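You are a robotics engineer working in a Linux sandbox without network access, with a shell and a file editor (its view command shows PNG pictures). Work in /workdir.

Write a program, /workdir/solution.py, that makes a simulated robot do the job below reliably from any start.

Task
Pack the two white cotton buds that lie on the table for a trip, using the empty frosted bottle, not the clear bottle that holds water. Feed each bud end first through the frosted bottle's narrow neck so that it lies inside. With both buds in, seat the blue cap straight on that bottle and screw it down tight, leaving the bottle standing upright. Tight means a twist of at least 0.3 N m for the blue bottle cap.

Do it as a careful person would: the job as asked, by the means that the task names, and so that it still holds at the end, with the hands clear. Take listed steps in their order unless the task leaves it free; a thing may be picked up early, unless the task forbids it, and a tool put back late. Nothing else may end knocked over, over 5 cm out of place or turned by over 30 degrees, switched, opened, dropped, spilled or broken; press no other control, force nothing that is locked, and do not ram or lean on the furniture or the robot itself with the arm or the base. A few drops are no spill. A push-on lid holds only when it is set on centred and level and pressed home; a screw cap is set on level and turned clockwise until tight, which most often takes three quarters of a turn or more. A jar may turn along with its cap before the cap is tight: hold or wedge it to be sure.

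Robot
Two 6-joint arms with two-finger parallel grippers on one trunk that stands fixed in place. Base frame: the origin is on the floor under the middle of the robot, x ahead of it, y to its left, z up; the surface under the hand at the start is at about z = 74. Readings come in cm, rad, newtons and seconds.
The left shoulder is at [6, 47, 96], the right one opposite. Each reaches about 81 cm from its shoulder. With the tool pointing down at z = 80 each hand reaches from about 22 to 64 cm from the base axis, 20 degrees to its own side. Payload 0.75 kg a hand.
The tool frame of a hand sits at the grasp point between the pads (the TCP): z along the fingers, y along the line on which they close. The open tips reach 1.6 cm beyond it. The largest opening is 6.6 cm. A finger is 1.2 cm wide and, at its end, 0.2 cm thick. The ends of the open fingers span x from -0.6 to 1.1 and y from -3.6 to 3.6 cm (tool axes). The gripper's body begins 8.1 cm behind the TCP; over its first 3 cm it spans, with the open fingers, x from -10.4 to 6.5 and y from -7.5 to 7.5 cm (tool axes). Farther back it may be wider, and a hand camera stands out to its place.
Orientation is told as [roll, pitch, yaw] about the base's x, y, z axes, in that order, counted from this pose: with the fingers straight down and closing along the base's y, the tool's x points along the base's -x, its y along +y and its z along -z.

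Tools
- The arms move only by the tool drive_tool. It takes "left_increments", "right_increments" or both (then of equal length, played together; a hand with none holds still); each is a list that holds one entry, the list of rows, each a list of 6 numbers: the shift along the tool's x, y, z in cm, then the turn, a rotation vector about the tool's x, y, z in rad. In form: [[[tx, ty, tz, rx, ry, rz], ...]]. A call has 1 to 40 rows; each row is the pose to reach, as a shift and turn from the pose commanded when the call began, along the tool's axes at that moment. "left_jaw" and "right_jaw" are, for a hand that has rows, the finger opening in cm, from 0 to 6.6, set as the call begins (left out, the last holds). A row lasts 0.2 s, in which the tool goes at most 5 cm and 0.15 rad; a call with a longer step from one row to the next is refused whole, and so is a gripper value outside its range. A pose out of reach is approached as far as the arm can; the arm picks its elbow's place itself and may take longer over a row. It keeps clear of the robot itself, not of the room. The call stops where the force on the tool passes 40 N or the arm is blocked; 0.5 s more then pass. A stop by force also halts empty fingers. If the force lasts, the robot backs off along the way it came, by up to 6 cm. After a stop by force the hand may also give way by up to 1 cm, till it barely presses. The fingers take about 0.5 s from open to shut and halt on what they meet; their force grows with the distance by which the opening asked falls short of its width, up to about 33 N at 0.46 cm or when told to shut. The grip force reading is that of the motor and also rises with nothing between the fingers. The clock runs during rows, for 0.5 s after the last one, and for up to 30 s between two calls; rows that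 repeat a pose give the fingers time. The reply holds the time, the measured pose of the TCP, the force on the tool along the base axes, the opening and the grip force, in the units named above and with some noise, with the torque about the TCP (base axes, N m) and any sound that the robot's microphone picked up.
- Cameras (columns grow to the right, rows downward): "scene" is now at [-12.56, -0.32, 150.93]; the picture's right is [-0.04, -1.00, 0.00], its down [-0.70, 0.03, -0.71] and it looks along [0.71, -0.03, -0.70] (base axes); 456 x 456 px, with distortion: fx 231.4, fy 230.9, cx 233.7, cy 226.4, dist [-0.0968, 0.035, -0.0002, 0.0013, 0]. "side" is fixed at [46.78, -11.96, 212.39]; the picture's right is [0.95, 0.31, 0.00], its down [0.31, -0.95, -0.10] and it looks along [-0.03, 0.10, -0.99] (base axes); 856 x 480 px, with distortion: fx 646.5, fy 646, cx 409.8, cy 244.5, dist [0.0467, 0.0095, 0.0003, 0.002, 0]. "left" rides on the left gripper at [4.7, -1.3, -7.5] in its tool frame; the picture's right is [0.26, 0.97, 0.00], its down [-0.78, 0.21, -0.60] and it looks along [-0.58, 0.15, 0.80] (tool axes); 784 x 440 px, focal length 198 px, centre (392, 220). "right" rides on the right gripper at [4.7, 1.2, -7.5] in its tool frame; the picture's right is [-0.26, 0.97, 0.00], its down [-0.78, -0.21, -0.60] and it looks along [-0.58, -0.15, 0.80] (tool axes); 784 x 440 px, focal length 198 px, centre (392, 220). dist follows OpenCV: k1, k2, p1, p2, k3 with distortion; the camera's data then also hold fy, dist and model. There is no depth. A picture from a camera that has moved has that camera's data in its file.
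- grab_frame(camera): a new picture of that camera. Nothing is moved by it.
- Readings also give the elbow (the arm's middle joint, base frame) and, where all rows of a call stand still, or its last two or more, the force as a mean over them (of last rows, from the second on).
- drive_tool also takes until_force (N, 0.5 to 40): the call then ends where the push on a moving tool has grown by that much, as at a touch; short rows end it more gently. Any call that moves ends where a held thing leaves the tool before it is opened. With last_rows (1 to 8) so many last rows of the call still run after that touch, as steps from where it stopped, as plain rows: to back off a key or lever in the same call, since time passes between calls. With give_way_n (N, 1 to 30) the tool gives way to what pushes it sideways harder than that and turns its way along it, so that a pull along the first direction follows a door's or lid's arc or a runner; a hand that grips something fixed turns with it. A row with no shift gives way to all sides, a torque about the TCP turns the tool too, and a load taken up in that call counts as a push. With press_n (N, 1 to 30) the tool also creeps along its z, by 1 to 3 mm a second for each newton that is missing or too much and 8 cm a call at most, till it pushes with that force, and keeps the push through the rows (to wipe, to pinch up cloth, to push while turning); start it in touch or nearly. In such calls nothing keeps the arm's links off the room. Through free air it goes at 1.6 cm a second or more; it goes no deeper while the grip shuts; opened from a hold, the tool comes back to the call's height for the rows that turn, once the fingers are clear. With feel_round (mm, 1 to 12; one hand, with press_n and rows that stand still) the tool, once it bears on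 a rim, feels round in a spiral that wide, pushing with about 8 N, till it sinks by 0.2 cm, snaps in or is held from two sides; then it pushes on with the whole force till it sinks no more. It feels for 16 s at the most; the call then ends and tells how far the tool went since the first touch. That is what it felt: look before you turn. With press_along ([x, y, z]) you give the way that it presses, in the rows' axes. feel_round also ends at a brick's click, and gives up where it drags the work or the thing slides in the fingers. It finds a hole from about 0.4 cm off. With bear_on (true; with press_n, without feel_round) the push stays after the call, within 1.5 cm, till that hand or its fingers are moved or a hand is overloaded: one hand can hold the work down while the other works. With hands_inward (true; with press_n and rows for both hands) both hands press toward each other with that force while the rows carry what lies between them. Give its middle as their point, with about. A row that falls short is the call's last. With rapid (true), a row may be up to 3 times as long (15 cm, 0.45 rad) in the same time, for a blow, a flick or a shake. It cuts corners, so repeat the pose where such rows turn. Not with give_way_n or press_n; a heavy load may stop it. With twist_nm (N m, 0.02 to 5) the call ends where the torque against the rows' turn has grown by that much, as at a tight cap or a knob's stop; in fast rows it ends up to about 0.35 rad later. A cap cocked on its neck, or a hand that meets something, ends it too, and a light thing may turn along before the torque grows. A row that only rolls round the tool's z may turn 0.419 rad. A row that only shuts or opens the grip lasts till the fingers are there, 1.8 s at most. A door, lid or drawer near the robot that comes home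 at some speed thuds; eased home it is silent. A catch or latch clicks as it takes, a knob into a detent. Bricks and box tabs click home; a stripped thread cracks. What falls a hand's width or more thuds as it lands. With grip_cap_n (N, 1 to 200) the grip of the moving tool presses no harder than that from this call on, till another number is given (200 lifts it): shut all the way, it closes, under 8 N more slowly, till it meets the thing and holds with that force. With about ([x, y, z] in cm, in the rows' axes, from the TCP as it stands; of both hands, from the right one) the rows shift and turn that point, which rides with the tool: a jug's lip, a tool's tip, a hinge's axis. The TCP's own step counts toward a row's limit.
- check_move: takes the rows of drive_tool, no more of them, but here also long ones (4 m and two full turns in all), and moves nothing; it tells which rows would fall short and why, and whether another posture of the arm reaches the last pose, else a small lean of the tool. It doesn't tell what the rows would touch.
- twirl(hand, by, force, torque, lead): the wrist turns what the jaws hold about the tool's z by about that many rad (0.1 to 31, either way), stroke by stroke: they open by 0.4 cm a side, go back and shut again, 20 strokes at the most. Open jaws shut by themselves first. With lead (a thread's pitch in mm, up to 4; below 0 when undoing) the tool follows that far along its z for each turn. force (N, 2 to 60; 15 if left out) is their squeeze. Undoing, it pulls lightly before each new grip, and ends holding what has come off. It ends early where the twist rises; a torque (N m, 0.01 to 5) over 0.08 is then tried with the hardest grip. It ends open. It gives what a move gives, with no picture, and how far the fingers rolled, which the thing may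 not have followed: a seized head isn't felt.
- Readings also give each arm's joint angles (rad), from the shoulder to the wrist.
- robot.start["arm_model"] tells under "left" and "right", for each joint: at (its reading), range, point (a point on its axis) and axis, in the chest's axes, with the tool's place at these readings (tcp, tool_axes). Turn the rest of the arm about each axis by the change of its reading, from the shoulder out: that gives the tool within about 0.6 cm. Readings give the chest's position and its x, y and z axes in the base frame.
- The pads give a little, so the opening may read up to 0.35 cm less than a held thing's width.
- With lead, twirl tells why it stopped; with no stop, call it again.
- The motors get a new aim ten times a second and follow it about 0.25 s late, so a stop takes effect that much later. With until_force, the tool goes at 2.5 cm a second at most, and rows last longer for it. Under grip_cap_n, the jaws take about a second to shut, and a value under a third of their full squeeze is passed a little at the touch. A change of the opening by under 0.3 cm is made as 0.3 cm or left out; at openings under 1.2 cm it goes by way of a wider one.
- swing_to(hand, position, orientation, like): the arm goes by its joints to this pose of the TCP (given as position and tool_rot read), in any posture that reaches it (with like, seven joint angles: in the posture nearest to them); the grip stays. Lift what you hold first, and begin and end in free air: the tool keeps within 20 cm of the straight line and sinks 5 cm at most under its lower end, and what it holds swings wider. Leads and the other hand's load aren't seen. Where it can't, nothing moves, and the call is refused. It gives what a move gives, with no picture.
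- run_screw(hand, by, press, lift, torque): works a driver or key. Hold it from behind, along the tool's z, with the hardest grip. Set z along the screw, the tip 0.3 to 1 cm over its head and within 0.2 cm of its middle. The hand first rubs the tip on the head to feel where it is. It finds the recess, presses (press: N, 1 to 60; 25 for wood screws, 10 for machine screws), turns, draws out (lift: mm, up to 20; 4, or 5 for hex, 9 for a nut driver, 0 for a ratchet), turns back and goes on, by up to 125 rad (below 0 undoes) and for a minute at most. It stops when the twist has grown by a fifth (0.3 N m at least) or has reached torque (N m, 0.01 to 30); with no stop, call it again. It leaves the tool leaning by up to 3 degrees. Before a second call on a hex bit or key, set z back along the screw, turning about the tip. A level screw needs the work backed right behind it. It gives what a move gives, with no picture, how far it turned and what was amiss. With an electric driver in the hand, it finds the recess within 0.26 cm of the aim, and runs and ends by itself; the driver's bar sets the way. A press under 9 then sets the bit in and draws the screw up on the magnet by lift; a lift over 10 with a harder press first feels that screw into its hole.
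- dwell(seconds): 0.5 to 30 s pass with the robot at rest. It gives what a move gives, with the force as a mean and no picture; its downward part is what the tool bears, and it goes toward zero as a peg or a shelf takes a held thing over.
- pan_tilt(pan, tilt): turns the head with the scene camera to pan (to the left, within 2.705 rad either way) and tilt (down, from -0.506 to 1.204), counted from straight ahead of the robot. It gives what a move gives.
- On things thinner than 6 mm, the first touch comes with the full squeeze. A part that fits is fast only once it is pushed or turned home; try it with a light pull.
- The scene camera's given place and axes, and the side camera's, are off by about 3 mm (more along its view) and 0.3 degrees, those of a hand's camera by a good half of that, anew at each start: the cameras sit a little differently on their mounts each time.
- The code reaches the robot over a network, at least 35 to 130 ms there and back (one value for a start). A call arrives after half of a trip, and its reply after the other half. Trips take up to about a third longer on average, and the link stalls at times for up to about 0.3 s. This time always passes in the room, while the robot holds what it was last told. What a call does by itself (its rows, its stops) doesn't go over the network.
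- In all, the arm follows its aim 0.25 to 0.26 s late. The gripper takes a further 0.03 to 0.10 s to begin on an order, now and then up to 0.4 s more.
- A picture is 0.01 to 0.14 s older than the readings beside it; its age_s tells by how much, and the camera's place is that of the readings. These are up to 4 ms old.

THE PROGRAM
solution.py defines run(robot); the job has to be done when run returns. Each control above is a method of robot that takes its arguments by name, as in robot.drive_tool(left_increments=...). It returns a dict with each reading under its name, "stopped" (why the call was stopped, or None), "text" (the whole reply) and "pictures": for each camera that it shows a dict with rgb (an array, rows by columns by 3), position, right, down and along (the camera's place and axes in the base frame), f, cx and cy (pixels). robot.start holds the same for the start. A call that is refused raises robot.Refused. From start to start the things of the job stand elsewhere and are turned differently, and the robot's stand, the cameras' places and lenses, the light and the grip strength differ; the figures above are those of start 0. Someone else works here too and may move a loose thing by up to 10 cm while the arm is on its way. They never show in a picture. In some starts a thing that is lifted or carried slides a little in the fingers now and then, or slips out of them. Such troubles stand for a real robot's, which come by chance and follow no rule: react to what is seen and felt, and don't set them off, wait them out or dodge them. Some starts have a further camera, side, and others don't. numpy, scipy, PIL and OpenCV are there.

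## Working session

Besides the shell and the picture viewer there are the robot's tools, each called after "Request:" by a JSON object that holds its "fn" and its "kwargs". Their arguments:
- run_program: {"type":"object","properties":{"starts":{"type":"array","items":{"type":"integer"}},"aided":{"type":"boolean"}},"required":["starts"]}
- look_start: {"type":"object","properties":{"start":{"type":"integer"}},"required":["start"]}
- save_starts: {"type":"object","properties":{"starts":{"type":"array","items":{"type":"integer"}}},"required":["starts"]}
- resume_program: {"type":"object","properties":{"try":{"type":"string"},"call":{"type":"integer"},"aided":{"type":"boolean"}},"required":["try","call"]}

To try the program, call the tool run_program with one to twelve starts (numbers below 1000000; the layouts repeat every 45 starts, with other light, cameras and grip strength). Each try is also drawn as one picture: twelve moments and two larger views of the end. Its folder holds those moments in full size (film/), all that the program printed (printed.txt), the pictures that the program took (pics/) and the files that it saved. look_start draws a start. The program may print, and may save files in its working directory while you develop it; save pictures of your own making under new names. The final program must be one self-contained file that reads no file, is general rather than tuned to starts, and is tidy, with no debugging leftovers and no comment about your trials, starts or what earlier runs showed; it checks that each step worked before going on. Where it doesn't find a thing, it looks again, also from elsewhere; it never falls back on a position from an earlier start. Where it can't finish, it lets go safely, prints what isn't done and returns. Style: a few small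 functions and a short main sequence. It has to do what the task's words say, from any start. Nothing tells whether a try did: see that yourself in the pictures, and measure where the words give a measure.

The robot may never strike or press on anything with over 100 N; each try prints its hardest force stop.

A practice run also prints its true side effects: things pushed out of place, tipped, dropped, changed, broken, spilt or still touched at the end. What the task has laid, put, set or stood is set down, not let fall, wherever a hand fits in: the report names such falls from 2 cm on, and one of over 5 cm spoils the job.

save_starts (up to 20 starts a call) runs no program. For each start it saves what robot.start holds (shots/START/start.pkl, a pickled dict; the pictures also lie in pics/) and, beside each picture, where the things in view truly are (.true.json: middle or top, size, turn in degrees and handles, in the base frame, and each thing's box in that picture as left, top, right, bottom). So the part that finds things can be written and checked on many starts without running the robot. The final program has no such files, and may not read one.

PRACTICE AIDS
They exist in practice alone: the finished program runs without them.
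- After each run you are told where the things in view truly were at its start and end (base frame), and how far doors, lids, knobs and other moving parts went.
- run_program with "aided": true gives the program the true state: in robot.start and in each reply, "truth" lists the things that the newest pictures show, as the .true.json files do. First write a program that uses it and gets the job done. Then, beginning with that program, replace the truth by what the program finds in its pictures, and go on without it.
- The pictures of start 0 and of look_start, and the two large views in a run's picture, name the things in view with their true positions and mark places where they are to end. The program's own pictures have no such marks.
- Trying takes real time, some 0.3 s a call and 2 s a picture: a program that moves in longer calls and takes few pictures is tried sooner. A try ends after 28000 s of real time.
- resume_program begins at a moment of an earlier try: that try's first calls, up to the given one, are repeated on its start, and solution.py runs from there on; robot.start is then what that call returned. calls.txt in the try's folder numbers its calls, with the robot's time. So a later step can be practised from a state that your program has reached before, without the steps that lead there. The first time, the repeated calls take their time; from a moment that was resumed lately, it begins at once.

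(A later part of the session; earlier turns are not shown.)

```bash
cd /workdir/dev; cat parts/p4.py
```

```text
# ---------------------------------------------------------------- finding things

def outline(shape, eye):
    """The points of an upright round thing that lie on its outline from eye, and their normals."""
    knots, radii = np.array(shape, float).T
    heights = np.union1d(knots, np.arange(knots[0], knots[-1], 0.4))
    radii = np.interp(heights, knots, radii)
    normals = np.tile(heading(np.linspace(0, 2 * np.pi, 90, endpoint=False)), (len(heights), 1, 1))
    points = normals * radii[:, None, None] + heights[:, None, None] * UP
    rays = points - eye
    passing = eye[:2] + rays[..., None, :2] * ((heights - eye[2]) / (rays[..., 2:] - 1e-9))[..., None]
    depth = (radii - length(passing)).max(-1)
    on_it = (depth < 0.004) | ((depth < 0.05) & (depth <= np.roll(depth, 1, 1)) & (depth <= np.roll(depth, -1, 1)))
    return points[on_it], normals[on_it]


def outline_scores(view, image, shape, places, full):
    """How well the image shows the shape's outline, for each place where it may stand."""
    rays = view.eye - places
    rings, scores = np.round(np.log(length(rays[:, :2]) + 8) / 0.05), np.zeros(len(places))
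    for ring in np.unique(rings):
        chosen = rings == ring
        eye = np.array([length(rays[chosen, :2]).mean(), 0, rays[chosen, 2].mean()])
        points, normals = outline(shape, eye)
        few = np.linspace(0, len(points) - 1, 70).astype(int)
        turns = turn(bearing(rays[chosen])[:, None] * UP)
        width = max(0.55, 1.6 * length(eye) / view.focal[0])
        inner, outer = (view.project(places[chosen, None] + (points + w * normals)[few] @ turns.transpose(0, 2, 1))
                        for w in (-width, width))
        seen = lookup(view.open, inner) * lookup(view.open, outer)
        contrast = np.clip((lookup(image, inner) - lookup(image, outer)) / full, -1, 1)
        scores[chosen] = (contrast * seen).sum(1) / np.maximum(seen.sum(1), 0.6 * len(few))
    return scores


def edges(view, image, shape, frame, reach, least):
    """Where the image falls off along the normals of the shape's outline, within reach cm."""
    points, normals = outline(shape, carry(np.linalg.inv(frame), view.eye))
    middle = view.project(carry(frame, points))
    along = view.project(carry(frame, points + 0.02 * np.cross(UP, normals))) - middle
    across = along[:, ::-1] * [1, -1] / length(along)[:, None]
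    across *= np.sign(((view.project(carry(frame, points + 0.02 * normals)) - middle) * across).sum(1))[:, None]
    span = max(3.0, reach / view.pixel_size(frame[:3, 3] + points.mean(0)))
    offsets = np.arange(-span - 2, span + 2, 0.25)
    pixels = middle[:, None] + offsets[:, None] * across[:, None]
    profile = ndimage.gaussian_filter1d(lookup(image, pixels), 3, axis=1)
    fall = (profile[:, :-12] - profile[:, 12:]) * (ndimage.minimum_filter1d(lookup(view.open, pixels), 13)[:, 6:-6] > 0.99)
    best, strength = fall.argmax(1), fall.max(1)
    peak = np.clip(fall - 0.7 * strength[:, None], 0, None) * (abs(np.arange(fall.shape[1]) - best[:, None]) < 10)
    offset = peak @ offsets[6:-6] / (peak.sum(1) + 1e-9)
    good = (strength > least) & (best > 1) & (best < fall.shape[1] - 2)
    return points[good], (middle + offset[:, None] * across)[good], across[good], len(points)


def fit_outline(view, image, shape, frame, free, least, reaches=(0.9, 0.4, 0.2)):
    """Fit a round thing's pose to its edges; free lists which of its shifts and turns may change.

    Gives the pose and the share of the outline that was found where it should be."""
    def changed(values):
        change = np.zeros(6)
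        change[free] = values[:-1]
        return frame @ pose(change[:3], turn(change[3:] / 10))

    def misfit(values):
        return ((view.project(carry(changed(values), points)) - pixels) * across).sum(1) + values[-1]

    for reach in reaches:
        points, pixels, across, sought = edges(view, image, shape, frame, reach, least)
        if len(points) < 8:
            return frame, 0.0
        values = np.zeros(len(free) + 1)
        for scale in (2.0, 0.6):
            values = least_squares(lambda v: np.r_[misfit(v), 0.3 * v[:-1], 2 * v[-1]], values,
                                   loss="cauchy", f_scale=scale).x
        share = (abs(misfit(values)) < 1.0).sum() / sought
        frame = changed(values)
    return frame, share


def peaks(scores, size, least, most):
    """The indices of the highest local maxima of an array, best first."""
    tops = np.argwhere((scores == ndimage.maximum_filter(scores, size)) & (scores > least))
    return sorted(map(tuple, tops), key=lambda index: -scores[index])[:most]


def around(point, radius):
    return AREA if point is None else (point[0] - radius, point[0] + radius, point[1] - radius, point[1] + radius)


def find_round(view, image, shape, area, full, least):
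    """Places on the table where the shape's outline shows, with their scores, best first."""
    grid = table_grid(0.6, area)
    scores = outline_scores(view, image, shape, grid.reshape(-1, 3), full).reshape(grid.shape[:2])
    return [(grid[index], scores[index]) for index in peaks(scores, 7, least, 3)]


def find_bottle(view, near=None, radius=13):
    """Where the frosted bottle stands, or None. Its size and its milky wall tell it from the others."""
    for place, _ in find_round(view, view.pale, BOTTLE, around(near, radius), 0.25, 0.5):
        frame, share = fit_outline(view, view.pale, BOTTLE, pose(place), [0, 1], 0.1)
        wall = carry(frame, [[x, y, z] for x in (-1, 1) for y in (-1, 1) for z in range(1, 12)])
        seen = view.sample(view.open, wall) > 0.99
        note("bottle?", place, _, frame[:3, 3], share, seen.any() and np.percentile(view.sample(view.pale, wall)[seen], 20))  # DBG
        mark(view, "bottle", carry(frame, outline(BOTTLE, view.eye - frame[:3, 3])[0]))  # DBG
        if share > 0.4 and seen.any() and np.percentile(view.sample(view.pale, wall)[seen], 20) > 0.5:
            return frame[:3, 3]
    return None


def find_cap(view, near=None, radius=13):
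    """The pose of the blue cap on the table, or None."""
    for place, _ in find_round(view, view.blue, CAP, around(near, radius), 0.7, 0.4):
        frame, share = fit_outline(view, view.blue, CAP, pose(place), [0, 1], 0.2)
        top = carry(frame, [[x, y, CAP_HEIGHT] for x in (-0.7, 0, 0.7) for y in (-0.7, 0, 0.7)])
        note("cap?", place, _, frame[:3, 3], share, np.median(view.sample(view.blue, top)))  # DBG
        mark(view, "cap", carry(frame, outline(CAP, view.eye - frame[:3, 3])[0]))  # DBG
        if share > 0.4 and np.median(view.sample(view.blue, top)) > 0.04:
            return frame
    return None


def find_cap_on(view, bottle):
    """The height of the lower edge of a cap on the bottle and whether it sits straight; None for a bare neck."""
    patch = bottle + [[x, y, 0] for x in (-0.6, 0, 0.6) for y in (-0.6, 0, 0.6)]
    top, wall = (np.median(view.sample(view.blue, patch + z * UP)) for z in (RIM + 0.3, 11))
    frame, share = fit_outline(view, view.blue, CAP, pose(bottle + (RIM - 1.1) * UP), [2], 0.1, (0.6, 0.3))
    note("cap on?", top - wall, frame[2, 3] - TABLE, share)  # DBG
    return (frame[2, 3] - TABLE, share > 0.7) if top - wall > 0.19 else None


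def ridge_scores(image, valid, step, width, angle):
    """How much each place looks like the middle of a bright rod of a bud's length at this angle."""
    margin, (rows, columns) = int(7 / step), image.shape
    image, valid = np.pad(image, margin), np.pad(valid, margin)

    def box(source, along, across, size):
        offsets = (np.linspace(-size / 2, size / 2, 9) + along)[:, None] * heading(angle)[:2]
        offsets = np.round((offsets + across * heading(angle + np.pi / 2)[:2]) / step).astype(int) + margin
        return sum(source[i:i + rows, j:j + columns] for i, j in offsets) / 9

    def ridge(along, size):
        return box(image, along, 0, size) - np.maximum(*(box(image, along, w, size) for w in (-width, width)))

    body = np.min([ridge(along, 1.7) for along in (-2.55, -0.85, 0.85, 2.55)], 0)
    beyond = np.maximum(ridge(-5.4, 1.5), ridge(5.4, 1.5)).clip(0)
    beside = np.minimum(*(box(valid, 0, w, 7) for w in (-width - 0.5, width + 0.5)))
    return (body - 0.7 * beyond) * (beside > 0.55)


def trace_rod(view, image, middle, along, across, size):
    """The middle, direction and length of a bright rod that lies near the given one, in the same plane."""
    s = np.arange(-size / 2 - 1.8, size / 2 + 1.8, 0.05)
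    t = np.arange(-1, 1.001, 0.05) * max(0.6, 3 * view.pixel_size(middle))
    for _ in range(3):
        strip = view.sample(image, middle + s[:, None, None] * along + t[:, None] * across)
        strip = ndimage.gaussian_filter1d(strip, 2, axis=0)
        ridge = (strip - np.maximum(strip[:, :4].mean(1), strip[:, -4:].mean(1))[:, None]).clip(0)
        strength = ridge.max(1)
        inside = np.flatnonzero(strength > 0.45 * np.median(strength[abs(s) < size / 2]))
        runs = np.split(inside, np.flatnonzero(np.diff(inside) > 8) + 1)
        run = max(runs, key=len)
        if len(run) < 20:
            break
        weight = (ridge - 0.4 * strength[:, None]).clip(0)[run]
        slope, offset = np.polyfit(s[run], weight @ t / (weight.sum(1) + 1e-9), 1, w=np.sqrt(strength[run]))
        centre = s[run[[0, -1]]].mean()
        middle = middle + centre * along + (offset + slope * centre) * across
        along, across = (along + slope * across) / np.hypot(1, slope), (across - slope * along) / np.hypot(1, slope)
    return middle, along, 0.05 * len(run)


def find_buds(view, near=None, radius=13):
    """The poses of the cotton buds on the table, clearest first, with x along them."""
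    step = 0.15
    grid, angles = table_grid(step, around(near, radius + 4), BUD_AXIS), np.arange(48) * np.pi / 48
    seen, width = view.sample(view.open, grid), max(0.7, 2.2 * view.pixel_size(grid.mean((0, 1))))
    image, wood = blur(view.sample(view.white, grid) * seen, 0.8), view.sample(view.wood, grid)
    scores = np.array([ridge_scores(image, np.maximum(wood, 0.7 - seen), step, width, a) for a in angles])
    best, buds = scores.max(0), []
    for index in peaks(best, 15, 0.15, 6):
        angle = angles[scores[:, index[0], index[1]].argmax()]
        middle, along, size = trace_rod(view, view.white, grid[index], heading(angle), heading(angle + np.pi / 2), BUD_LENGTH)
        note("bud?", middle, along, best[index], size)  # DBG
        coarse = view.pixel_size(middle) > 0.25
        fits = abs(size - BUD_LENGTH) < 1.0 and (coarse or best[index] > 0.24)
        if coarse and not fits and best[index] > 0.19:
            middle, fits = grid[index], True
        if fits and all(length(middle - bud[:3, 3]) > 2.5 for bud in buds):
            buds.append(pose(middle, turn(bearing(along) * UP)))
    return buds


def thin_changes(view, before):
    """How strongly each pixel shows something thin that was not in the picture before."""
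    change = (128 + (view.rgb.astype(int) - before.rgb) // 2).astype(np.uint8)
    return blur(length(change.astype(np.float32) - cv2.medianBlur(change, 15)), 0.7) / 30


def find_held_bud(view, image, tool, along, axis, play):
    """The free end and the direction, in the tool's frame, of the bud in the fingers.

    The bud is sought up to play rad from along, turned about the given axis of the tool."""
    across = np.cross(np.eye(3)[axis], along)
    across /= length(across)
    angle, offset = (a.reshape(-1, 1) for a in np.meshgrid(np.arange(-play, play, 0.015), np.arange(-2, 2, 0.03) * play))
    ways, sides = np.cos(angle) * along + np.sin(angle) * across, np.cos(angle) * across - np.sin(angle) * along
    lines = (PINCH + offset * across)[:, None] + np.linspace(1.4, 4.0, 20)[:, None] * ways[:, None]
    on, left, right = (view.sample(image, carry(tool, lines + w * sides[:, None])) for w in (0, -0.45, 0.45))
    scores = np.percentile(on - np.maximum(left, right), 25, axis=1)
    best = scores.argmax()
    middle, way, size = trace_rod(view, image, carry(tool, lines[best, 13]),
                                  tool[:3, :3] @ ways[best], tool[:3, :3] @ sides[best], 4.6)
    note("held?", scores[best], angle[best], offset[best], size, carry(np.linalg.inv(tool), middle + way * size / 2), way @ tool[:3, :3])  # DBG
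    mark(view, "held", [middle + way * size / 2, middle - way * size / 2, carry(tool, PINCH)])  # DBG
    if scores[best] < 0.12 or size < 2.5:
        raise Trouble("the bud is not seen in the fingers")
    return carry(np.linalg.inv(tool), middle + way * size / 2), way @ tool[:3, :3]


def find_held_cap(view, depth):
    """The middle of the held cap's lower edge, which lies depth beyond the TCP, in the tool's frame."""
    usual = view.tool @ pose([0, 0, depth], DOWN)
    frame, share = max((fit_outline(view, view.tint, CAP, usual @ pose([x, 0, 0]), [0, 1], 0.04, (0.4, 0.2, 0.1))
                        for x in (-0.4, 0, 0.4)), key=lambda fit: fit[1])
    note("held cap", (np.linalg.inv(usual) @ frame)[:3, 3], share)  # DBG
    mark(view, "cap", carry(frame, outline(CAP, carry(np.linalg.inv(frame), view.eye))[0]))  # DBG
    if share < 0.3:
        raise Trouble("the cap is not seen in the fingers")
    return carry(np.linalg.inv(view.tool), frame[:3, 3])


def find_ring(view, bottle):
    """The place on the table under the blue ring of the bottle's neck, seen from above."""
    blue = blur(np.clip(view.blue, -0.4, 0.6), 0.8)
    image = blue - cv2.morphologyEx(blue, cv2.MORPH_OPEN, np.ones((9, 9), np.uint8))
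    grid = table_grid(0.08, around(bottle, 2.0))
    circle = 1.66 * heading(np.linspace(0, 2 * np.pi, 40)) + RING[1][0] * UP
    scores = np.minimum(view.sample(image, grid[..., None, :] + circle), 0.1).mean(-1)
    start = pose(grid[np.unravel_index(scores.argmax(), scores.shape)])
    frame, share = fit_outline(view, image, RING, start, [0, 1], 0.03, (0.2, 0.15))
    note("ring", start[:3, 3], scores.max(), frame[:3, 3], share)  # DBG
    mark(view, "ring", carry(frame, outline(RING, view.eye - frame[:3, 3])[0]))  # DBG
    if share < 0.45:
        raise Trouble("the bottle's neck is not seen")
    return frame[:3, 3]


def find_ring_under(view, bottle, cap):
    """The same place, from the arc of the ring that shows beside the cap held just over it."""
    middle = carry(view.tool, cap)
    view.hide(middle + outline([(z, r + 0.08) for z, r in CAP], view.eye - middle)[0])
    frame, share = fit_outline(view, view.tint, RING, pose(bottle), [0, 1], 0.03, (0.35, 0.2, 0.1))
    note("ring under", frame[:3, 3] - bottle, share)  # DBG
    mark(view, "ring", carry(frame, outline(RING, view.eye - frame[:3, 3])[0]))  # DBG
    return frame[:3, 3] if share > 0.2 else bottle
```

```bash
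cd /workdir/dev; sed -n 1,300p parts/p5.py
```

```text
# ---------------------------------------------------------------- looking about

# Hand poses for pictures of the table: azimuth, radius, height, pitch, spin, skew.
CALIBRATION_SPOTS = [(0.5, 40, 26), (0.9, 50, 26, 0, 1.2), (0.9, 52, 26, 0, -1.5), (0.8, 62, 28, 0.7, 2.8),
                     (0.9, 60, 30, 0.8, 1.5, 0.4), (0.35, 33, 26, 0, -1.0)]
SEARCH_SPOTS = [(0.2, 36, 28), (0.8, 36, 28), (0.9, 51, 27), (0.6, 64, 29, 0.7, 2.8)]


class Cell:
    """The two arms and the head, with what is known of the job so far."""

    def __init__(self, robot):
        self.link = Link(robot)
        self.left, self.right = self.arms = self.link.arms
        self.head = None        # the true pose of the head's camera
        self.bottle = None      # where the bottle was last seen
        self.home = None        # where it stood before it was carried
        self.tried = []         # the places at which a bud has been reached for
        self.holding = {}       # for a hand that holds something: the pose at which to set it down

    def other(self, arm):
        return self.left if arm is self.right else self.right

    def park(self):
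        for arm in self.arms:
            arm.park()

    def overview(self):
        view = self.link.picture("scene")
        view.pose = self.head
        for arm in self.arms:
            view.hide_balls(*arm.balls(arm.pose))
        keep(view, "scene")  # DBG
        return view

    def views(self):
        """Pictures of the table: from the head first, then from several places with each hand."""
        self.park()
        yield self.overview()
        for arm in self.arms:
            for spot in SEARCH_SPOTS:
                arm.swing(arm.polar(*spot))
                yield arm.look()
            arm.park()

    def search(self, finder, name):
        for view in self.views():
            found = finder(view)
            if found is not None:
                self.park()
                return found
        self.tried.clear()
        raise Trouble(f"{name} was not found")

    def without_bottle(self, view):
        view.hide(self.bottle + outline([(z, r + 0.5) for z, r in BOTTLE], view.eye - self.bottle)[0])
        return view


def calibrate(cell):
    """Find the errors of both arms' readings from pictures of the table."""
    cell.park()
    cell.link.call("pan_tilt", pan=0.0, tilt=0.85)
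    overview, views = cell.link.picture("scene"), []
    keep(overview, "scene")  # DBG
    for arm in cell.arms:
        for spot in CALIBRATION_SPOTS:
            arm.swing(arm.polar(*spot))
            views.append(arm.look())
        arm.park()
    views, spread, agreement = align(overview, views)
    note("agreement", agreement)  # DBG
    cell.head = views[0].pose
    for arm, own in zip(cell.arms, np.arange(1, len(views)).reshape(2, -1)):
        own = own[agreement[own] > 0.55]
        if len(own) < 4 or fit_errors(arm, [views[i] for i in own], spread[own]) > 0.3:
            raise Trouble(f"the {arm.name} arm could not be calibrated")
        note("error", arm.name, np.degrees(arm.error[:6]), arm.error[6:])  # DBG


def locate_bottle(cell):
    cell.bottle = cell.search(find_bottle, "the frosted bottle")


def see_bottle(cell, view, within=np.inf):
    place = find_bottle(view, cell.bottle)
    if place is None or length(place - cell.bottle) > within:
        raise Trouble("the bottle is not seen where it stood")
    cell.bottle = place
    return place


def watch_bottle(cell, arm):
    """Bring a hand's camera near the bottle and measure where it stands; gives the picture."""
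    for _ in range(3):
        back = -heading(arm.toward(cell.bottle))
        spots = [arm.facing(cell.bottle + (RIM + 9) * UP + far * back, pitch)
                 for far in (9, 13, 17, 21, 25) for pitch in (0.25, 0.5, 0.75)]
        arm.line(next(filter(arm.reaches, spots), spots[-1]))
        view, expected = arm.look(), cell.bottle
        if length(see_bottle(cell, view) - expected) < 3:
            return view
    raise Trouble("the bottle does not stay in its place")


def check_bottle(cell):
    """Make sure from the head that the bottle has not been moved."""
    view, places = cell.overview(), table_grid(0.6, around(cell.bottle, 2.7)).reshape(-1, 3)
    scores = outline_scores(view, view.pale, BOTTLE, places, 0.25)
    note("check", scores[length(places - cell.bottle) < 1.0].max(), scores.max())  # DBG
    if scores[length(places - cell.bottle) < 1.0].max() < max(0.3, 0.85 * scores.max()):
        raise Trouble("the bottle has been moved")


def free_places(cell, views, start, things):
    """Places on the table, each with the free room round it and the least room on the way there from start."""
    step, area = 0.5, (18, 80, -40, 32)
    grid, views = table_grid(step, area), [cell.without_bottle(view) for view in views]
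    seen, wood = (np.array([v.sample(getattr(v, name), grid) > 0.5 for v in views]) for name in ("open", "wood"))
    free = seen.any(0) & ~(seen & ~wood).any(0) | (length(grid - start) < 4.5)
    for thing in things:
        free &= length((grid - thing)[..., :2]) > 2.5
    picture("free", free * 255)  # DBG
    places = grid[grid[..., 0] > 25]
    ways = (np.linspace(start, places, 30)[..., :2] - area[::2]) / step
    room = ndimage.map_coordinates(ndimage.distance_transform_edt(free) * step, np.moveaxis(ways, -1, 0), order=1)
    return places, room[-1], room.min(0)


# ---------------------------------------------------------------- grasping and carrying

HOVER = pose([0, 0, -6.5])               # from a grasp to where the hand looks at the thing


def reachable(grasps):
    """Of (cost, arm, pose) grasps, the cheapest few that are in reach."""
    usable = (g for g in sorted(grasps, key=lambda g: g[0]) if g[1].reaches(g[2]) and g[1].reaches(g[1].above(g[2])))
    return list(itertools.islice(usable, 40))


def clearance(arm, tool, bottle):
    """How near the arm comes to the bottle at a pose."""
    middles, radii = arm.balls(tool)
    on_axis = bottle + np.clip(middles[:, 2:] - TABLE, 0, RIM - 3) * UP
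    return (length(middles - on_axis) - radii - 3).min()


def best_grasp(cell, grasps):
    """The arm and the pose of the best grasp on the way to which the wrist is calm and the bottle is clear, or None."""
    rated = []
    for cost, arm, tool in grasps:
        way = arm.path(arm.above(tool @ HOVER), tool @ HOVER, 4) + [tool] + arm.path(tool, arm.above(tool), 4)
        room, q = min(clearance(arm, step, cell.bottle) for step in way), arm.solve(tool)
        whirl = abs(np.diff([arm.solve(step) for step in way], axis=0)).max()
        far_side = carry(tool, HAND_BALLS[:, :3])[:, 0].max()
        if room > 1.0 and whirl < 0.6:
            cost += lack(room, 4) + 8 * lack(q[2], 1.0) + 0.1 * abs(q[5]) + 0.5 * lack(62, far_side)
            rated.append((cost, arm, tool))
    return min(rated, key=lambda grasp: grasp[0])[1:] if rated else None


def hover(cell, thing, grasps, finder):
    """Bring a hand over a thing, following it with the hand's camera; gives the arm, its grasp and the thing."""
    for _ in range(3):
        best = best_grasp(cell, grasps(cell, thing))
        if best is None:
            raise Trouble("no hand gets at the thing to pick")
        arm, tool = best
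        cell.other(arm).park()
        arm.travel(tool @ HOVER, OPEN)
        planned, thing = thing, finder(arm.look(), thing[:3, 3])
        if thing is None:
            raise Trouble("the thing to pick is not where it was seen")
        if thing[:3, 0] @ planned[:3, 0] < 0:
            thing = thing @ pose(axes=turn(np.pi * UP))
        tool = thing @ np.linalg.inv(planned) @ tool
        far, angle = gap(planned, thing)
        note("hover", arm.name, far, angle, tool[:3, 3], tool[:3, 2], arm.solve(tool))  # DBG
        if far < 2.0 and angle < 0.3 and arm.reaches(tool):
            return arm, tool, thing
    raise Trouble("the hand could not be brought over the thing to pick")


def release(cell, arm, jaw=OPEN):
    """Open a hand and take it clear, drawing it back first if it is at the bottle."""
    arm.grip(jaw)
    cell.holding.pop(arm, None)
    back = 0 if cell.bottle is None else lack(length((arm.pose[:3, 3] - cell.bottle)[:2]), 6.5)
    if back > 0.5 and arm.height < RIM + 5:
        arm.line(arm.pose @ pose([0, 0, -back]), 1.0)
    arm.park()


def side_grip(arm, place, back=0.0):
    """The pose that holds a bottle at this place from the side, keeping the hand off the robot's stand."""
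    yaw = max(arm.side * arm.toward(place), np.arccos(np.clip((place[0] - 23.5) / 14, 0, 1)))
    dip = 0.25 if arm.name == "right" else 0.12
    return aim(place + BODY_GRIP * UP, arm.side * yaw, LEVEL - dip) @ pose([0, 0, -back])


def grip_bottle(cell, arm):
    """Move in on the bottle's body from the side and shut the fingers on it."""
    arm.travel(side_grip(arm, cell.bottle, 6.5), OPEN)
    for back in (5.0, 0.0):
        arm.go(side_grip(arm, cell.bottle, back), 0.7, 0.2)
        check_bottle(cell)
    opening = arm.grip(0, 9, grip_cap_n=18)
    note("bottle grip", opening, arm.reading("finger_force"))  # DBG
    if opening < 5.2:
        raise Trouble("the fingers did not shut on the bottle")


def move_bottle(cell, things, rate):
    """Carry the bottle, just over the table, to the free place to which rate gives the least cost."""
    arm = cell.right if 38 < cell.right.distance(cell.bottle) < 75 else cell.left
    views = [cell.overview(), watch_bottle(cell, arm)]
    places, room, way = free_places(cell, views, cell.bottle, things)
    beyond = lack(18, abs(arm.distance(places) - 56.5))
    best = (rate(places) + 10 * lack(room, 4.5) + 0.5 * lack(way, 4) + 100 * beyond).argmin()
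    note("place", arm.name, places[best], rate(places)[best], room[best], way[best])  # DBG
    lift = (1.6 if way[best] > 3.7 else 3.8) * UP
    grip_bottle(cell, arm)
    if cell.home is None:
        cell.home = cell.bottle
    start = cell.holding[arm] = arm.pose
    end = shifted(side_grip(arm, places[best]), (arm.height - BODY_GRIP) * UP)
    arm.line(shifted(start, lift), 0.5)
    arm.line(shifted(end, lift), 1.2)
    cell.holding[arm], cell.bottle = end, places[best]
    arm.line(shifted(end, -0.15 * UP), 0.4)
    release(cell, arm)
    see_bottle(cell, cell.overview())


def out_of_reach(cell, places, margin=0.0):
    """How far a bottle there is from where the right hand gets over it and both hands get to it level."""
    return (lack(6 - margin, abs(cell.right.distance(places) - 48)) + lack(places[..., 0], 33 + margin)
            + lack(12 - margin, abs(cell.left.distance(places) - 62.5)))


def make_room(cell, thing, grasps):
    """Move the bottle if the hands cannot work on it, or if it is in the way of grasping the thing."""
    def rate(places):
        return (100 * out_of_reach(cell, places, 1.0) + 0.05 * length(places - cell.bottle)
                + 3 * lack(length(places - things[0]), 12) + sum(0.3 * lack(length(places - t), 16) for t in things))

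    if not grasps:
        raise Trouble("the thing to pick is out of reach")
    if out_of_reach(cell, cell.bottle) or best_grasp(cell, grasps) is None:
        view = cell.without_bottle(cell.overview())
        things = [t[:3, 3] for t in [thing, find_cap(view)] + find_buds(view) if t is not None]
        move_bottle(cell, things, rate)


def return_bottle(cell):
    """Put the bottle back if it has been carried far."""
    locate_bottle(cell)
    if length(cell.bottle - cell.home) > 15:
        move_bottle(cell, [], lambda places: length(places - cell.home))


# ---------------------------------------------------------------- the buds

def bud_grasps(cell, bud):
    """Pinches near either end of the bud. For a far bud the hand leans, and stands askew: shutting turns the bud."""
    grasps = []
    for way, lean, skew in itertools.product((bud[:3, 0], -bud[:3, 0]), (0, 0.2, 0.35, 0.5, 0.6, 0.7, 0.77),
                                             0.2 * np.arange(-5, 6)):
        tool = aim(bud[:3, 3] - 1.8 * way, bearing(way) + skew, lean, np.pi) @ pose(-PINCH)
        cost = 6 * lean + 30 * lack(0.6, lean) + 6 * abs(skew)
        if tool[0, 2] > -0.2:       # else the hand would hang low over the things behind the bud
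            grasps += [(cost + 0.02 * arm.distance(bud[:3, 3]), arm, tool) for arm in cell.arms]
    return reachable(grasps)


def next_bud(cell, view, near=None, radius=13):
    """The clearest bud in the picture that has not been reached for twice in vain, or None."""
    buds = find_buds(cell.without_bottle(view), near, radius)
    return next((bud for bud in buds if sum(length(bud[:3, 3] - place) < 2 for place in cell.tried) < 2), None)


def touch_table(arm, tool):
    """Lower the fingertips until the table holds them back, and rest them on it."""
    for _ in range(5):
        goal = shifted(tool, (min(arm.pose[2, 3] - tool[2, 3], 0.6) - 0.35) * UP)
        arm.line(goal, 0.3)
        note("on table", arm.pose[:3, 3] - tool[:3, 3], arm.reading("wrist_force"))  # DBG
        if arm.pose[2, 3] - goal[2, 3] > 0.18:
            break
    arm.relax()


def pinch(arm, tool, bud, jaws):
    """Come down astride the bud and set these openings in turn, with the fingertips on the table."""
    arm.line(shifted(tool, 1.5 * UP), 1.0, 2.2 + 4 * abs(tool[:3, 1] @ bud[:3, 0]))
    arm.settle(shifted(tool, 1.5 * UP), 0.12)
    arm.look()  # DBG
    for jaw in jaws:
        touch_table(arm, tool)
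        arm.grip(jaw, 8, grip_cap_n=PINCH_FORCE)
```

```bash
cd /workdir/dev; sed -n 300,580p parts/p5.py; cat parts/p6.py parts/dbg.py
```

```text
        arm.grip(jaw, 8, grip_cap_n=PINCH_FORCE)


def pick_bud(cell, bud):
    """Pinch a bud off the table; gives the arm, and the bud's free end and direction in its tool frame."""
    def nearest(view, near):
        return min(find_buds(cell.without_bottle(view), near), key=lambda b: length(b[:3, 3] - near), default=None)

    arm, tool, bud = hover(cell, bud, bud_grasps, nearest)
    if abs(tool[:3, 1] @ bud[:3, 0]) > 0.48:        # too much askew to hold well: only turn the bud at first
        pinch(arm, tool, bud, (0.6, 2.2))
        arm, tool, bud = hover(cell, bud, bud_grasps, nearest)
    pinch(arm, tool, bud, (0.9, 0))
    note("pinched", arm.pose[:3, 3] - tool[:3, 3], arm.opening, arm.reading("finger_force"))  # DBG
    if not 0.15 < arm.opening < 0.7:
        raise Trouble("the fingers did not shut on the bud")
    cell.holding[arm] = shifted(arm.pose, 0.1 * UP)
    along = np.cross(tool[2, :3], [0, 1, 0])
    along /= length(along)
    arm.line(arm.above(tool, 5), 0.7)
    view = arm.look()
    tip, _ = find_held_bud(view, view.white, view.tool, along, 2, 0.1)
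    return arm, PINCH + along * ((tip - PINCH) @ along), along


def over_neck(cell, arm, tip, along, height):
    """The pose that holds the bud upright with its free end so high over the middle of the neck."""
    pitch = LEVEL - max(np.arctan2(along[2], along[0]), -0.1)
    return arm.facing(cell.bottle + (RIM + height) * UP, pitch) @ pose(-tip)


def aim_bud(cell, arm, tip, along):
    """Bring the bud's end over the neck, guided by the other hand's camera; gives the bud's direction."""
    watcher = cell.other(arm)
    arm.travel(shifted(over_neck(cell, arm, tip, along, 3.0), -6 * heading(arm.toward(cell.bottle))))
    before = watch_bottle(cell, watcher)
    for _ in range(4):
        arm.go(over_neck(cell, arm, tip, along, 2.5), 1.0, 0.15)
        view, free = watcher.look(), length(tip - PINCH)
        see_bottle(cell, view, 1.0)
        end, along = find_held_bud(view, thin_changes(view, before), arm.pose, along, 1, 0.7)
        tip = end + along * lack(length(end - PINCH), free)
        miss, way = carry(arm.pose, tip) - cell.bottle, arm.pose[:3, :3] @ along
        note("miss", miss, way)  # DBG
        if length(miss[:2]) < 0.45 and way[2] < -0.97:
            return way
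    raise Trouble("the bud could not be brought over the neck")


def feed_bud(cell, bud):
    """Pick the bud up, lower it end first into the neck and let it slide in."""
    make_room(cell, bud, bud_grasps(cell, bud))
    arm, tip, along = pick_bud(cell, bud)
    way = aim_bud(cell, arm, tip, along)
    try:
        arm.line(shifted(arm.pose, (carry(arm.pose, PINCH)[2] - TABLE - RIM - 1.8) * way), 0.6)
    except Trouble:
        if arm.opening > 0.15:      # else the bud has slid down by itself; check_table looks for one beside
            raise
    see_bottle(cell, cell.other(arm).look(), 0.6)
    arm.grip(2.0)
    del cell.holding[arm]
    cell.other(arm).look()  # DBG
    cell.other(arm).park()
    arm.park()


def pack_bud(cell):
    locate_bottle(cell)
    bud = cell.search(lambda view: next_bud(cell, view), "a cotton bud")
    cell.tried.append(bud[:3, 3])
    feed_bud(cell, bud)


def check_table(cell):
    """Make sure from two sides that no bud lies round the bottle, and pack one that does."""
    locate_bottle(cell)
    views = [cell.overview(), watch_bottle(cell, cell.right)]
    cell.park()
    strays = [bud for bud in (next_bud(cell, view, cell.bottle, 22) for view in views) if bud is not None]
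    if strays:
        cell.tried.append(strays[0][:3, 3])
        feed_bud(cell, strays[0])
        check_table(cell)


# ---------------------------------------------------------------- the cap

SEAT_SPIN = -2.1                        # the hand's spin as the cap is set on: far back, for a long first stroke


def cap_grasps(cell, cap):
    """The right hand's grasps from straight above or, where it has none, leaning ones to fetch the cap with."""
    place, right = cap[:3, 3], cell.right
    upright = [(0, right, right.facing(place + CAP_GRIP * UP, 0, spin)) for spin in np.arange(-7, 8) * 0.39]
    leaning = [(10 * lean, arm, arm.facing(place + 1.1 * UP, lean) @ pose([-0.2, 0, -1.0]))
               for arm in cell.arms for lean in (0.15, 0.3, 0.5, 0.7)]
    return reachable(upright) or reachable(leaning)


def pick_cap(cell, cap):
    arm, tool, cap = hover(cell, cap, cap_grasps, find_cap)
    arm.go(tool @ pose([0, 0, -2.5]), 1.0, 0.12)
    again = find_cap(arm.look(), cap[:3, 3])
    if again is None or gap(cap, again)[0] > 0.7:
        raise Trouble("the cap has been moved")
    arm.go(tool, 0.5, 0.08)
    opening = arm.grip(0, 9, grip_cap_n=200)
    note("cap grip", opening, arm.reading("finger_force"), arm.pose[:3, 3] - tool[:3, 3])  # DBG
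    if abs(opening - 3.4) > 0.4:
        raise Trouble("the fingers did not shut on the cap")
    cell.holding[arm] = tool
    arm.line(arm.above(tool, 6), 0.8)
    return arm


def bring_nearer(cell, arm, cap, view):
    """Set the held cap down at a free place where the right hand gets straight over it."""
    places, room, _ = free_places(cell, [view], cap, [])
    cost = (0.05 * length(places - cap) + 10 * lack(room, 4) + lack(length(places - cell.bottle), 18)
            + 3 * lack(54, cell.right.distance(places)) + 3 * lack(arm.distance(cap), arm.distance(places)))
    for place in places[np.argsort(cost)[:2000:10]]:
        tool = pose(place, turn((arm.toward(place) - arm.toward(cap)) * UP)) @ pose(-cap) @ cell.holding[arm]
        if best_grasp(cell, reachable([(0, arm, tool)])):
            cell.holding[arm] = tool
            break
    set_down(cell, arm)


def set_down(cell, arm):
    """Set what a hand holds on the table and let go of it."""
    tool = cell.holding[arm]
    if tool[2, 2] > -0.6:
        arm.line(shifted(tool, (arm.pose[2, 3] - tool[2, 3]) * UP), 1.2)
    else:
        arm.travel(shifted(tool, 2 * UP))
    arm.line(tool, 0.4)
    arm.relax()
    release(cell, arm, min(arm.opening + 2, OPEN))


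def take_cap(cell):
    """Get the cap into the right hand, level; one that lies too far for that is brought nearer first."""
    for _ in range(3):
        cap = cell.search(find_cap, "the blue cap")
        make_room(cell, cap, cap_grasps(cell, cap))
        view = cell.overview()
        arm = pick_cap(cell, cap)
        if cell.holding[arm][2, 2] < -0.999:
            return
        bring_nearer(cell, arm, cap[:3, 3], view)
    raise Trouble("the cap could not be brought into reach")


def over_bottle(cell, height, cap=(0, 0, CAP_GRIP)):
    """The right hand's pose with the lower edge of the cap at this height, on the bottle's axis."""
    return cell.right.facing(cell.bottle + height * UP, 0, SEAT_SPIN) @ pose(np.negative(cap))


def hold_bottle(cell):
    """Hold the bottle down on the table with the left hand, while the right one waits near by."""
    left, right = cell.arms
    right.rise()
    right.line(right.above(shifted(over_bottle(cell, RIM), -15 * heading(right.toward(cell.bottle)))))
    watch_bottle(cell, left)
    grip_bottle(cell, left)
    left.line(shifted(left.pose, -0.4 * UP), 0.2)


def feel_cap(cell):
    """Rest the cap on the rim, well off centre, and lift it; gives how far it hangs beyond the TCP."""
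    arm = cell.right
    arm.line(over_bottle(cell, RIM + 1.4) @ pose([0, 1.0, 0]), 1.0)
    arm.nudge(rows=14, press_n=3)
    depth = arm.height - RIM
    note("felt", depth - CAP_GRIP, arm.reading("wrist_force"))  # DBG
    arm.look()  # DBG
    arm.nudge(ahead=-6.5, rows=8)
    if not -0.6 < depth - CAP_GRIP < 1.1:
        raise Trouble("the cap does not hang in the fingers as it should")
    return depth


def lower_cap(arm, rim):
    """Lower the cap onto the neck, circling gently while it rests on the rim; tells whether it went on."""
    seat = shifted(rim, -0.5 * UP)
    arm.line(seat, 0.15)
    for radius in (0.15, 0.3, 0.45, 0.6):
        note("down", radius, arm.pose[:3, 3] - rim[:3, 3], arm.reading("wrist_force"))  # DBG
        if arm.pose[2, 3] < seat[2, 3] + 0.22:
            break
        arm.follow([shifted(seat, radius * heading(angle)) for angle in np.linspace(0, 2 * np.pi, 14)] + [seat])
    arm.nudge(roll=-0.6, rows=15, press_n=5)
    note("pressed", arm.pose[:3, 3] - rim[:3, 3], arm.reading("wrist_force"))  # DBG
    arm.look()  # DBG
    return arm.pose[2, 3] < rim[2, 3] - 0.5


def seat_cap(cell):
    """Centre the cap over the neck by the hand's camera and set it on."""
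    arm = cell.right
    for _ in range(3):
        arm.line(over_bottle(cell, RIM + 4) @ pose([-4.7, -1.2, 0]), 2.0)
        view = arm.look()
        cell.bottle = find_ring(view, cell.bottle)
        cap = find_held_cap(view, feel_cap(cell))
        arm.line(over_bottle(cell, RIM + 1.5, cap), 1.0)
        for _ in range(2):
            arm.go(over_bottle(cell, RIM + 0.6, cap), 0.3, 0.06)
            cell.bottle = find_ring_under(arm.look(), cell.bottle, cap)
        if lower_cap(arm, over_bottle(cell, RIM, cap)):
            del cell.holding[arm]
            return
        arm.nudge(ahead=-6.5, rows=8)
    raise Trouble("the cap did not go onto the neck")


def stroke(arm):
    """Turn the cap clockwise as far as the wrist goes, by small steps once it resists; tells whether it is tight."""
    while arm.joints[5] < 2.4:
        room, twists = 2.5 - arm.joints[5], []
        if not arm.nudge(roll=room, rows=int(np.clip(room / 0.13, 2, 40)), press_n=4, twist_nm=0.3)["stopped"]:
            break
        while arm.joints[5] < 2.85 and len(twists) < 40 and (len(twists) < 6 or max(twists[-4:]) > 0.2):
            arm.nudge(roll=0.03, rows=2)
            twists.append(arm.reading("wrist_torque")[2])
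            note("twist", arm.joints[5], twists[-1])  # DBG
            if twists[-1] > TIGHT + 0.18 or sum(twist > TIGHT for twist in twists) >= 6:
                return True
        if len(twists) == 40:
            break
    return False


def screw_cap(arm):
    """Screw the cap down, stroke by stroke, and let go of it."""
    for _ in range(4):
        arm.nudge(jaw=0, grip_cap_n=200)
        if abs(arm.opening - 3.4) > 0.4:
            raise Trouble("the fingers did not shut on the cap")
        tight = stroke(arm)
        note("stroke", tight, arm.height - CAP_GRIP, arm.joints[5], arm.reading("wrist_torque"))  # DBG
        arm.look()  # DBG
        arm.nudge(roll=-0.03 * tight, rows=2)
        arm.nudge(jaw=5.6)
        if tight:
            arm.nudge(ahead=-4, jaw=OPEN)
            return
        arm.nudge(roll=-3.0, rows=12)
    raise Trouble("the cap did not come up tight")


def close_bottle(cell):
    """Seat the cap, unless it is on already, and screw it tight while the left hand holds the bottle."""
    left, right = cell.arms
    locate_bottle(cell)
    sitting = find_cap_on(watch_bottle(cell, right), cell.bottle)
    if sitting is None:
        take_cap(cell)
        hold_bottle(cell)
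        seat_cap(cell)
    else:
        hold_bottle(cell)
        right.travel(over_bottle(cell, RIM + 2), OPEN)
        right.go(over_bottle(cell, sitting[0] + 0.15), 0.5, 0.12)
    screw_cap(right)
    right.park()
    release(cell, left)
    sitting = find_cap_on(watch_bottle(cell, right), cell.bottle)
    right.park()
    if sitting is None or not sitting[1] or sitting[0] > RIM - 0.8:
        raise Trouble("the cap does not sit straight and fully down")


# ---------------------------------------------------------------- the job

STEPS = [(calibrate, "calibrating the arms"), (pack_bud, "packing the first bud"),
         (pack_bud, "packing the second bud"), (check_table, "checking that no bud is left out"),
         (close_bottle, "screwing the cap on")]


def let_go(cell):
    """Set down what the hands hold, open them and take them clear."""
    for arm in (cell.right, cell.left):
        if arm not in cell.holding or arm.opening < 0.15:
            release(cell, arm)
        elif cell.holding[arm][2, 2] < -0.6:
            arm.rise()
    for arm in list(cell.holding):
        set_down(cell, arm)


def attempt(cell, step, tries):
    """Do a step, starting it afresh with empty hands when it goes wrong; tells whether it worked."""
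    for _ in range(tries):
        note("STEP", step.__name__)  # DBG
        try:
            step(cell)
            return True
        except (Trouble, ArithmeticError, LookupError, ValueError, cv2.error) as trouble:
            note("TROUBLE", trouble, "" if isinstance(trouble, Trouble) else traceback.format_exc())  # DBG
            print(trouble)
            if step is not let_go and not attempt(cell, let_go, 4):
                break
    return False


def run(robot):
    cell = Cell(robot)
    undone = [name for _, name in itertools.dropwhile(lambda step: attempt(cell, step[0], 7), STEPS)]
    if cell.home is not None and not attempt(cell, return_bottle, 4):
        undone.append("putting the bottle back")
    print("Not done: " + ", ".join(undone) if undone else "Both buds are in the bottle and the cap is tight.")


# ---- development wrapper
import pickle, traceback, os, time
np.set_printoptions(suppress=True, linewidth=250, precision=2)
_S = {"clock": 0, "n": 0, "calls": 0, "log": []}
def note(*a):
    with open("log.txt", "a") as f:
        print("%6.1f #%d" % (_S["clock"], _S["calls"]), *[round(float(x), 3) if isinstance(x, (float, np.floating)) else x for x in a], file=f)
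def keep(view, name):
    _S["n"] += 1; view.tag = "%03d_%s" % (_S["n"], name); os.makedirs("v", exist_ok=True)
    cv2.imwrite("v/%s.png" % view.tag, view.rgb[..., ::-1])
    pickle.dump({k: (v > 0.5 if k == "open" else v) for k, v in view.__dict__.items() if k not in ("rgb", "wood", "grain", "white", "pale", "blue")} | {"truth": _S.get("truth"), "open": np.packbits(view.open > 0.5)}, open("v/%s.pkl" % view.tag, "wb"))
    note("view", view.tag, *["%s %s" % (t["name"].split()[-1], t["centre"]) + (" t%s" % t["tilt"] if t.get("tilt") else "") + (" y%s" % t["yaw"] if "cap" in t["name"] or "bottle" in t["name"] else "") for t in sorted(_S.get("truth") or [], key=lambda t: t["name"]) if t["name"] in ("cotton bud", "frosted bottle", "blue bottle cap")])
def mark(view, name, points):
    with open("marks.txt", "a") as f:
        print(getattr(view, "tag", "x"), name, *np.round(view.project(np.array(points)).ravel(), 2), file=f)
def picture(name, image):
    cv2.imwrite("%s_%d.png" % (name, _S["n"]), np.asarray(image, np.uint8))
class _Spy:
    def __init__(s, r): s.r, s.start, s.Refused = r, r.start, r.Refused
    def __getattr__(s, n):
        def f(**k):
            _S["calls"] += 1
            r = getattr(s.r, n)(**k)
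            _S["clock"] = r.get("clock", _S["clock"])
            t = r.get("truth")
            if n == "grab_frame": _S["truth"] = t.get("things") if isinstance(t, dict) else t
            _S["log"].append((n, k, {a: b for a, b in r.items() if a != "pictures"}))
            extra = [l for l in r["text"].split("\n") if l and not l.startswith(("left_", "right_", "chest", "head", "clock", "taken")) and "allow" not in l]
            if r.get("stopped") or extra: note("  >>", n, r.get("stopped"), extra)
            return r
        return f
_run = run
def run(robot):
    t = time.time()
    try:
        _run(_Spy(robot))
    except Exception:
        note(traceback.format_exc()); print(traceback.format_exc()[-500:])
    note("END", time.time() - t)
    pickle.dump(_S["log"], open("log.pkl", "wb"))
```

```bash
cd /workdir/dev; cat t_col.py; cat /tmp/c2.py; cat lib.py; ls /workdir; ls /workdir/tries 2>/dev/null | tail -30
```

```text
from lib import *
import collections
R=[]
for r in sorted(glob.glob('/workdir/runs/01[1256]_*')):
    D=collections.defaultdict(lambda:collections.defaultdict(list))
    fs=sorted(glob.glob(r+'/v/*.pkl'))[13:70]
    for f in fs[::2]:
        v=loadview(f); cam=f.split('_')[-1][:-4]
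        if not v.truth: continue
        rgb=v.rgb.astype(np.float32); ch=[np.ascontiguousarray(rgb[...,i]) for i in range(3)]
        samp=lambda P:np.array([v.sample(c,P) for c in ch]).T[v.sample(v.open,P)>.99]
        G=table_grid(1.5,(24,56,-30,35)).reshape(-1,3); W=samp(G); W=W[(W[:,0]>1.45*W[:,1])&(W[:,0]>45)]
        if len(W)<40: continue
        D[cam]['wood'].append(np.median(W,0))
        for t in v.truth:
            c=np.array(t['centre'])
            if t['name'] in('blue bottle cap','white bottle cap') and c[2]<75 and length(c-v.eye)>12:
                S=samp(c+[[x,y,.8] for x in(-.5,0,.5) for y in(-.5,0,.5)])
                if len(S)>5: D[cam][t['name'][:4]].append(np.median(S,0))
            if t['name']=='frosted bottle' and length((c-v.eye)[:2])>14:
                S=samp(c+[[x,y,z] for x in(-1,1) for y in(-1,1) for z in range(-7,4)])
                if len(S)>30: D[cam]['wall'].append(S[np.argsort(S[:,1:].sum(1)/S[:,0])[len(S)//5]])
    for cam,d in D.items(): R.append((r.split('/')[-1],cam,{k:np.array(x) for k,x in d.items()}))
pickle.dump(R,open('/tmp/col.pkl','wb'))
import pickle,numpy as np
np.set_printoptions(suppress=True,precision=2,linewidth=200)
R=pickle.load(open('/tmp/col.pkl','rb')); print(len(R))
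rat=lambda x:x[1:]/x[0]
for key in('wood','blue','whit','wall'):
    A=np.array([np.r_[rat(np.median(d[key],0)),rat(np.median(d['wood'],0)),np.median(d[key],0)[0]] for _,_,d in R if key in d]); 
    print(key,len(A),'g/r b/r pct',np.percentile(A[:,0],[0,5,50,95,100]),np.percentile(A[:,1],[0,5,50,95,100]),'red',np.percentile(A[:,4],[0,50,100]))
    L=np.log(A); 
    if key!='wood': print('   sd',L[:,:2].std(0),'slope',[round(np.polyfit(L[:,2+i],L[:,i],1)[0],2) for i in(0,1)],'resid',[round(np.std(L[:,i]-np.polyval(np.polyfit(L[:,2+i],L[:,i],1),L[:,2+i])),3) for i in(0,1)])
R.sort(key=lambda r:rat(np.median(r[2]['wood'],0)).sum())
for r in R[:7]+R[-4:]: print(r[0],r[1],*['%s %s'%(k,np.median(x,0).astype(int)) for k,x in r[2].items()])
import pickle,sys,time,types,glob,json
exec(''.join(open(f'/workdir/dev/parts/p{i}.py').read() for i in (1,2,3,4,5,6)))
np.set_printoptions(suppress=True,linewidth=220,precision=2)
VERBOSE=[False]
def note(*a):
    if VERBOSE[0]: print(*[round(float(x),3) if isinstance(x,(float,np.floating)) else x for x in a])
def mark(*a): pass
def keep(*a): pass
def picture(*a): pass
def loadview(path):
    path=path.rsplit('.',1)[0]; d=pickle.load(open(path+'.pkl','rb')); rgb=cv2.imread(path+'.png')[...,::-1]
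    v=View(dict(rgb=rgb,right=[1,0,0],down=[0,1,0],along=[0,0,1],position=[0,0,0],f=1,cx=0,cy=0)); v.__dict__.update(d)
    v.open=np.unpackbits(d['open'])[:rgb.shape[0]*rgb.shape[1]].reshape(rgb.shape[:2]).astype(np.float32); return v
def fakecell(s=0):
    return Cell(types.SimpleNamespace(start=pickle.load(open(f'/workdir/shots/{s%45}/start.pkl','rb'))))
dev
pics
runs
shots
solution.py
start0
```

```bash
cd /workdir/dev; python /tmp/c2.py; ls /workdir/runs | tail -30; ls /workdir/shots | head -3; ls /workdir/shots/0 /workdir/shots/0/pics 2>/dev/null; ls /workdir/pics | head
```

```text
141
wood 141 g/r b/r pct [0.26 0.38 0.42 0.45 0.5 ] [0.08 0.18 0.23 0.27 0.3 ] red [ 81.47 142.77 254.03]
blue 112 g/r b/r pct [0.68 1.08 1.2  1.3  1.43] [0.53 1.09 1.29 1.45 1.65] red [ 70.31 146.45 254.56]
   sd [0.08 0.12] slope [np.float64(0.66), np.float64(0.42)] resid [np.float64(0.066), np.float64(0.101)]
whit 120 g/r b/r pct [0.74 0.92 1.   1.03 1.09] [0.63 0.85 0.99 1.04 1.09] red [ 42.22 251.85 255.  ]
   sd [0.04 0.08] slope [np.float64(0.18), np.float64(0.23)] resid [np.float64(0.04), np.float64(0.067)]
wall 132 g/r b/r pct [0.62 0.69 0.79 0.94 1.03] [0.43 0.6  0.72 0.94 1.09] red [ 89.41 137.98 255.  ]
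   sd [0.09 0.14] slope [np.float64(0.21), np.float64(0.09)] resid [np.float64(0.093), np.float64(0.14)]
016_start93 left wood [253  66  20] wall [254 157 109] blue [240 163 126] whit [254 248 182]
011_start1 scene wood [113  40  18] wall [116  82  71] whit [243 214 198]
011_start25 scene wood [145  52  23] wall [161 124 116] blue [127 141 148] whit [255 253 241]
016_start95 scene wood [81 30 12] wall [89 75 73] whit [183 174 165] blue [ 70  91 102]
012_start85 left wood [128  47  22] wall [177 158 155] whit [222 219 208]
012_start85 scene wood [120  44  22] wall [129 100  90] whit [255 231 211]
011_start36 scene wood [142  54  24] wall [158 123 110] whit [255 254 233] blue [110 125 125]
016_start90 right wood [202  95  58] wall [163 115 105] blue [215 253 254] whit [253 254 254]
015_start117 left wood [131  65  36] whit [233 254 254] wall [170 176 186] blue [ 82 107 119]
011_start24 left wood [254 127  69] wall [254 237 226] whit [254 254 254] blue [254 254 254]
011_start20 right wood [132  65  40] wall [108  94  92] blue [154 220 254]
014_start65
014_start66
014_start75
014_start77
014_start88
014_start89
015_start108
015_start110
015_start111
015_start115
015_start117
015_start132
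015_start133
015_start151
015_start90
015_start91
015_start92
015_start97
016_start101
016_start103
016_start104
016_start107
016_start112
016_start113
016_start116
016_start118
016_start90
016_start93
016_start95
016_start99
0
1
10
/workdir/shots/0:
pics
start.pkl

/workdir/shots/0/pics:
000_left.json
000_left.png
000_left.true.json
000_right.json
000_right.png
000_right.true.json
000_scene.json
000_scene.png
000_scene.true.json
000_side.json
000_side.png
000_side.true.json
```

Request:
{"fn": "save_starts", "kwargs": {"starts": [1000,1001,1002,1003,1004,1005,1006,1007,1008,1009,1010,1011,1012,1013,1014,1015,1016,1017,1018,1019]}}

```text
shots/1000: start.pkl, pics/000_scene.true.json, pics/000_right.true.json, pics/000_left.true.json, pics/000_side.true.json
shots/1001: start.pkl, pics/000_scene.true.json, pics/000_right.true.json, pics/000_left.true.json, pics/000_side.true.json
shots/1002: start.pkl, pics/000_scene.true.json, pics/000_right.true.json, pics/000_left.true.json, pics/000_side.true.json
shots/1003: start.pkl, pics/000_scene.true.json, pics/000_right.true.json, pics/000_left.true.json, pics/000_side.true.json
shots/1004: start.pkl, pics/000_scene.true.json, pics/000_right.true.json, pics/000_left.true.json, pics/000_side.true.json
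shots/1005: start.pkl, pics/000_scene.true.json, pics/000_right.true.json, pics/000_left.true.json, pics/000_side.true.json
shots/1006: start.pkl, pics/000_scene.true.json, pics/000_right.true.json, pics/000_left.true.json, pics/000_side.true.json
shots/1007: start.pkl, pics/000_scene.true.json, pics/000_right.true.json, pics/000_left.true.json, pics/000_side.true.json
shots/1008: start.pkl, pics/000_scene.true.json, pics/000_right.true.json, pics/000_left.true.json, pics/000_side.true.json
shots/1009: start.pkl, pics/000_scene.true.json, pics/000_right.true.json, pics/000_left.true.json, pics/000_side.true.json
shots/1010: start.pkl, pics/000_scene.true.json, pics/000_right.true.json, pics/000_left.true.json, pics/000_side.true.json
shots/1011: start.pkl, pics/000_scene.true.json, pics/000_right.true.json, pics/000_left.true.json, pics/000_side.true.json
shots/1012: start.pkl, pics/000_scene.true.json, pics/000_right.true.json, pics/000_left.true.json, pics/000_side.true.json
shots/1013: start.pkl, pics/000_scene.true.json, pics/000_right.true.json, pics/000_left.true.json, pics/000_side.true.json
shots/1014: start.pkl, pics/000_scene.true.json, pics/000_right.true.json, pics/000_left.true.json, pics/000_side.true.json
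shots/1015: start.pkl, pics/000_scene.true.json, pics/000_right.true.json, pics/000_left.true.json, pics/000_side.true.json
shots/1016: start.pkl, pics/000_scene.true.json, pics/000_right.true.json, pics/000_left.true.json, pics/000_side.true.json
shots/1017: start.pkl, pics/000_scene.true.json, pics/000_right.true.json, pics/000_left.true.json, pics/000_side.true.json
shots/1018: start.pkl, pics/000_scene.true.json, pics/000_right.true.json, pics/000_left.true.json, pics/000_side.true.json
shots/1019: start.pkl, pics/000_scene.true.json, pics/000_right.true.json, pics/000_left.true.json, pics/000_side.true.json
```

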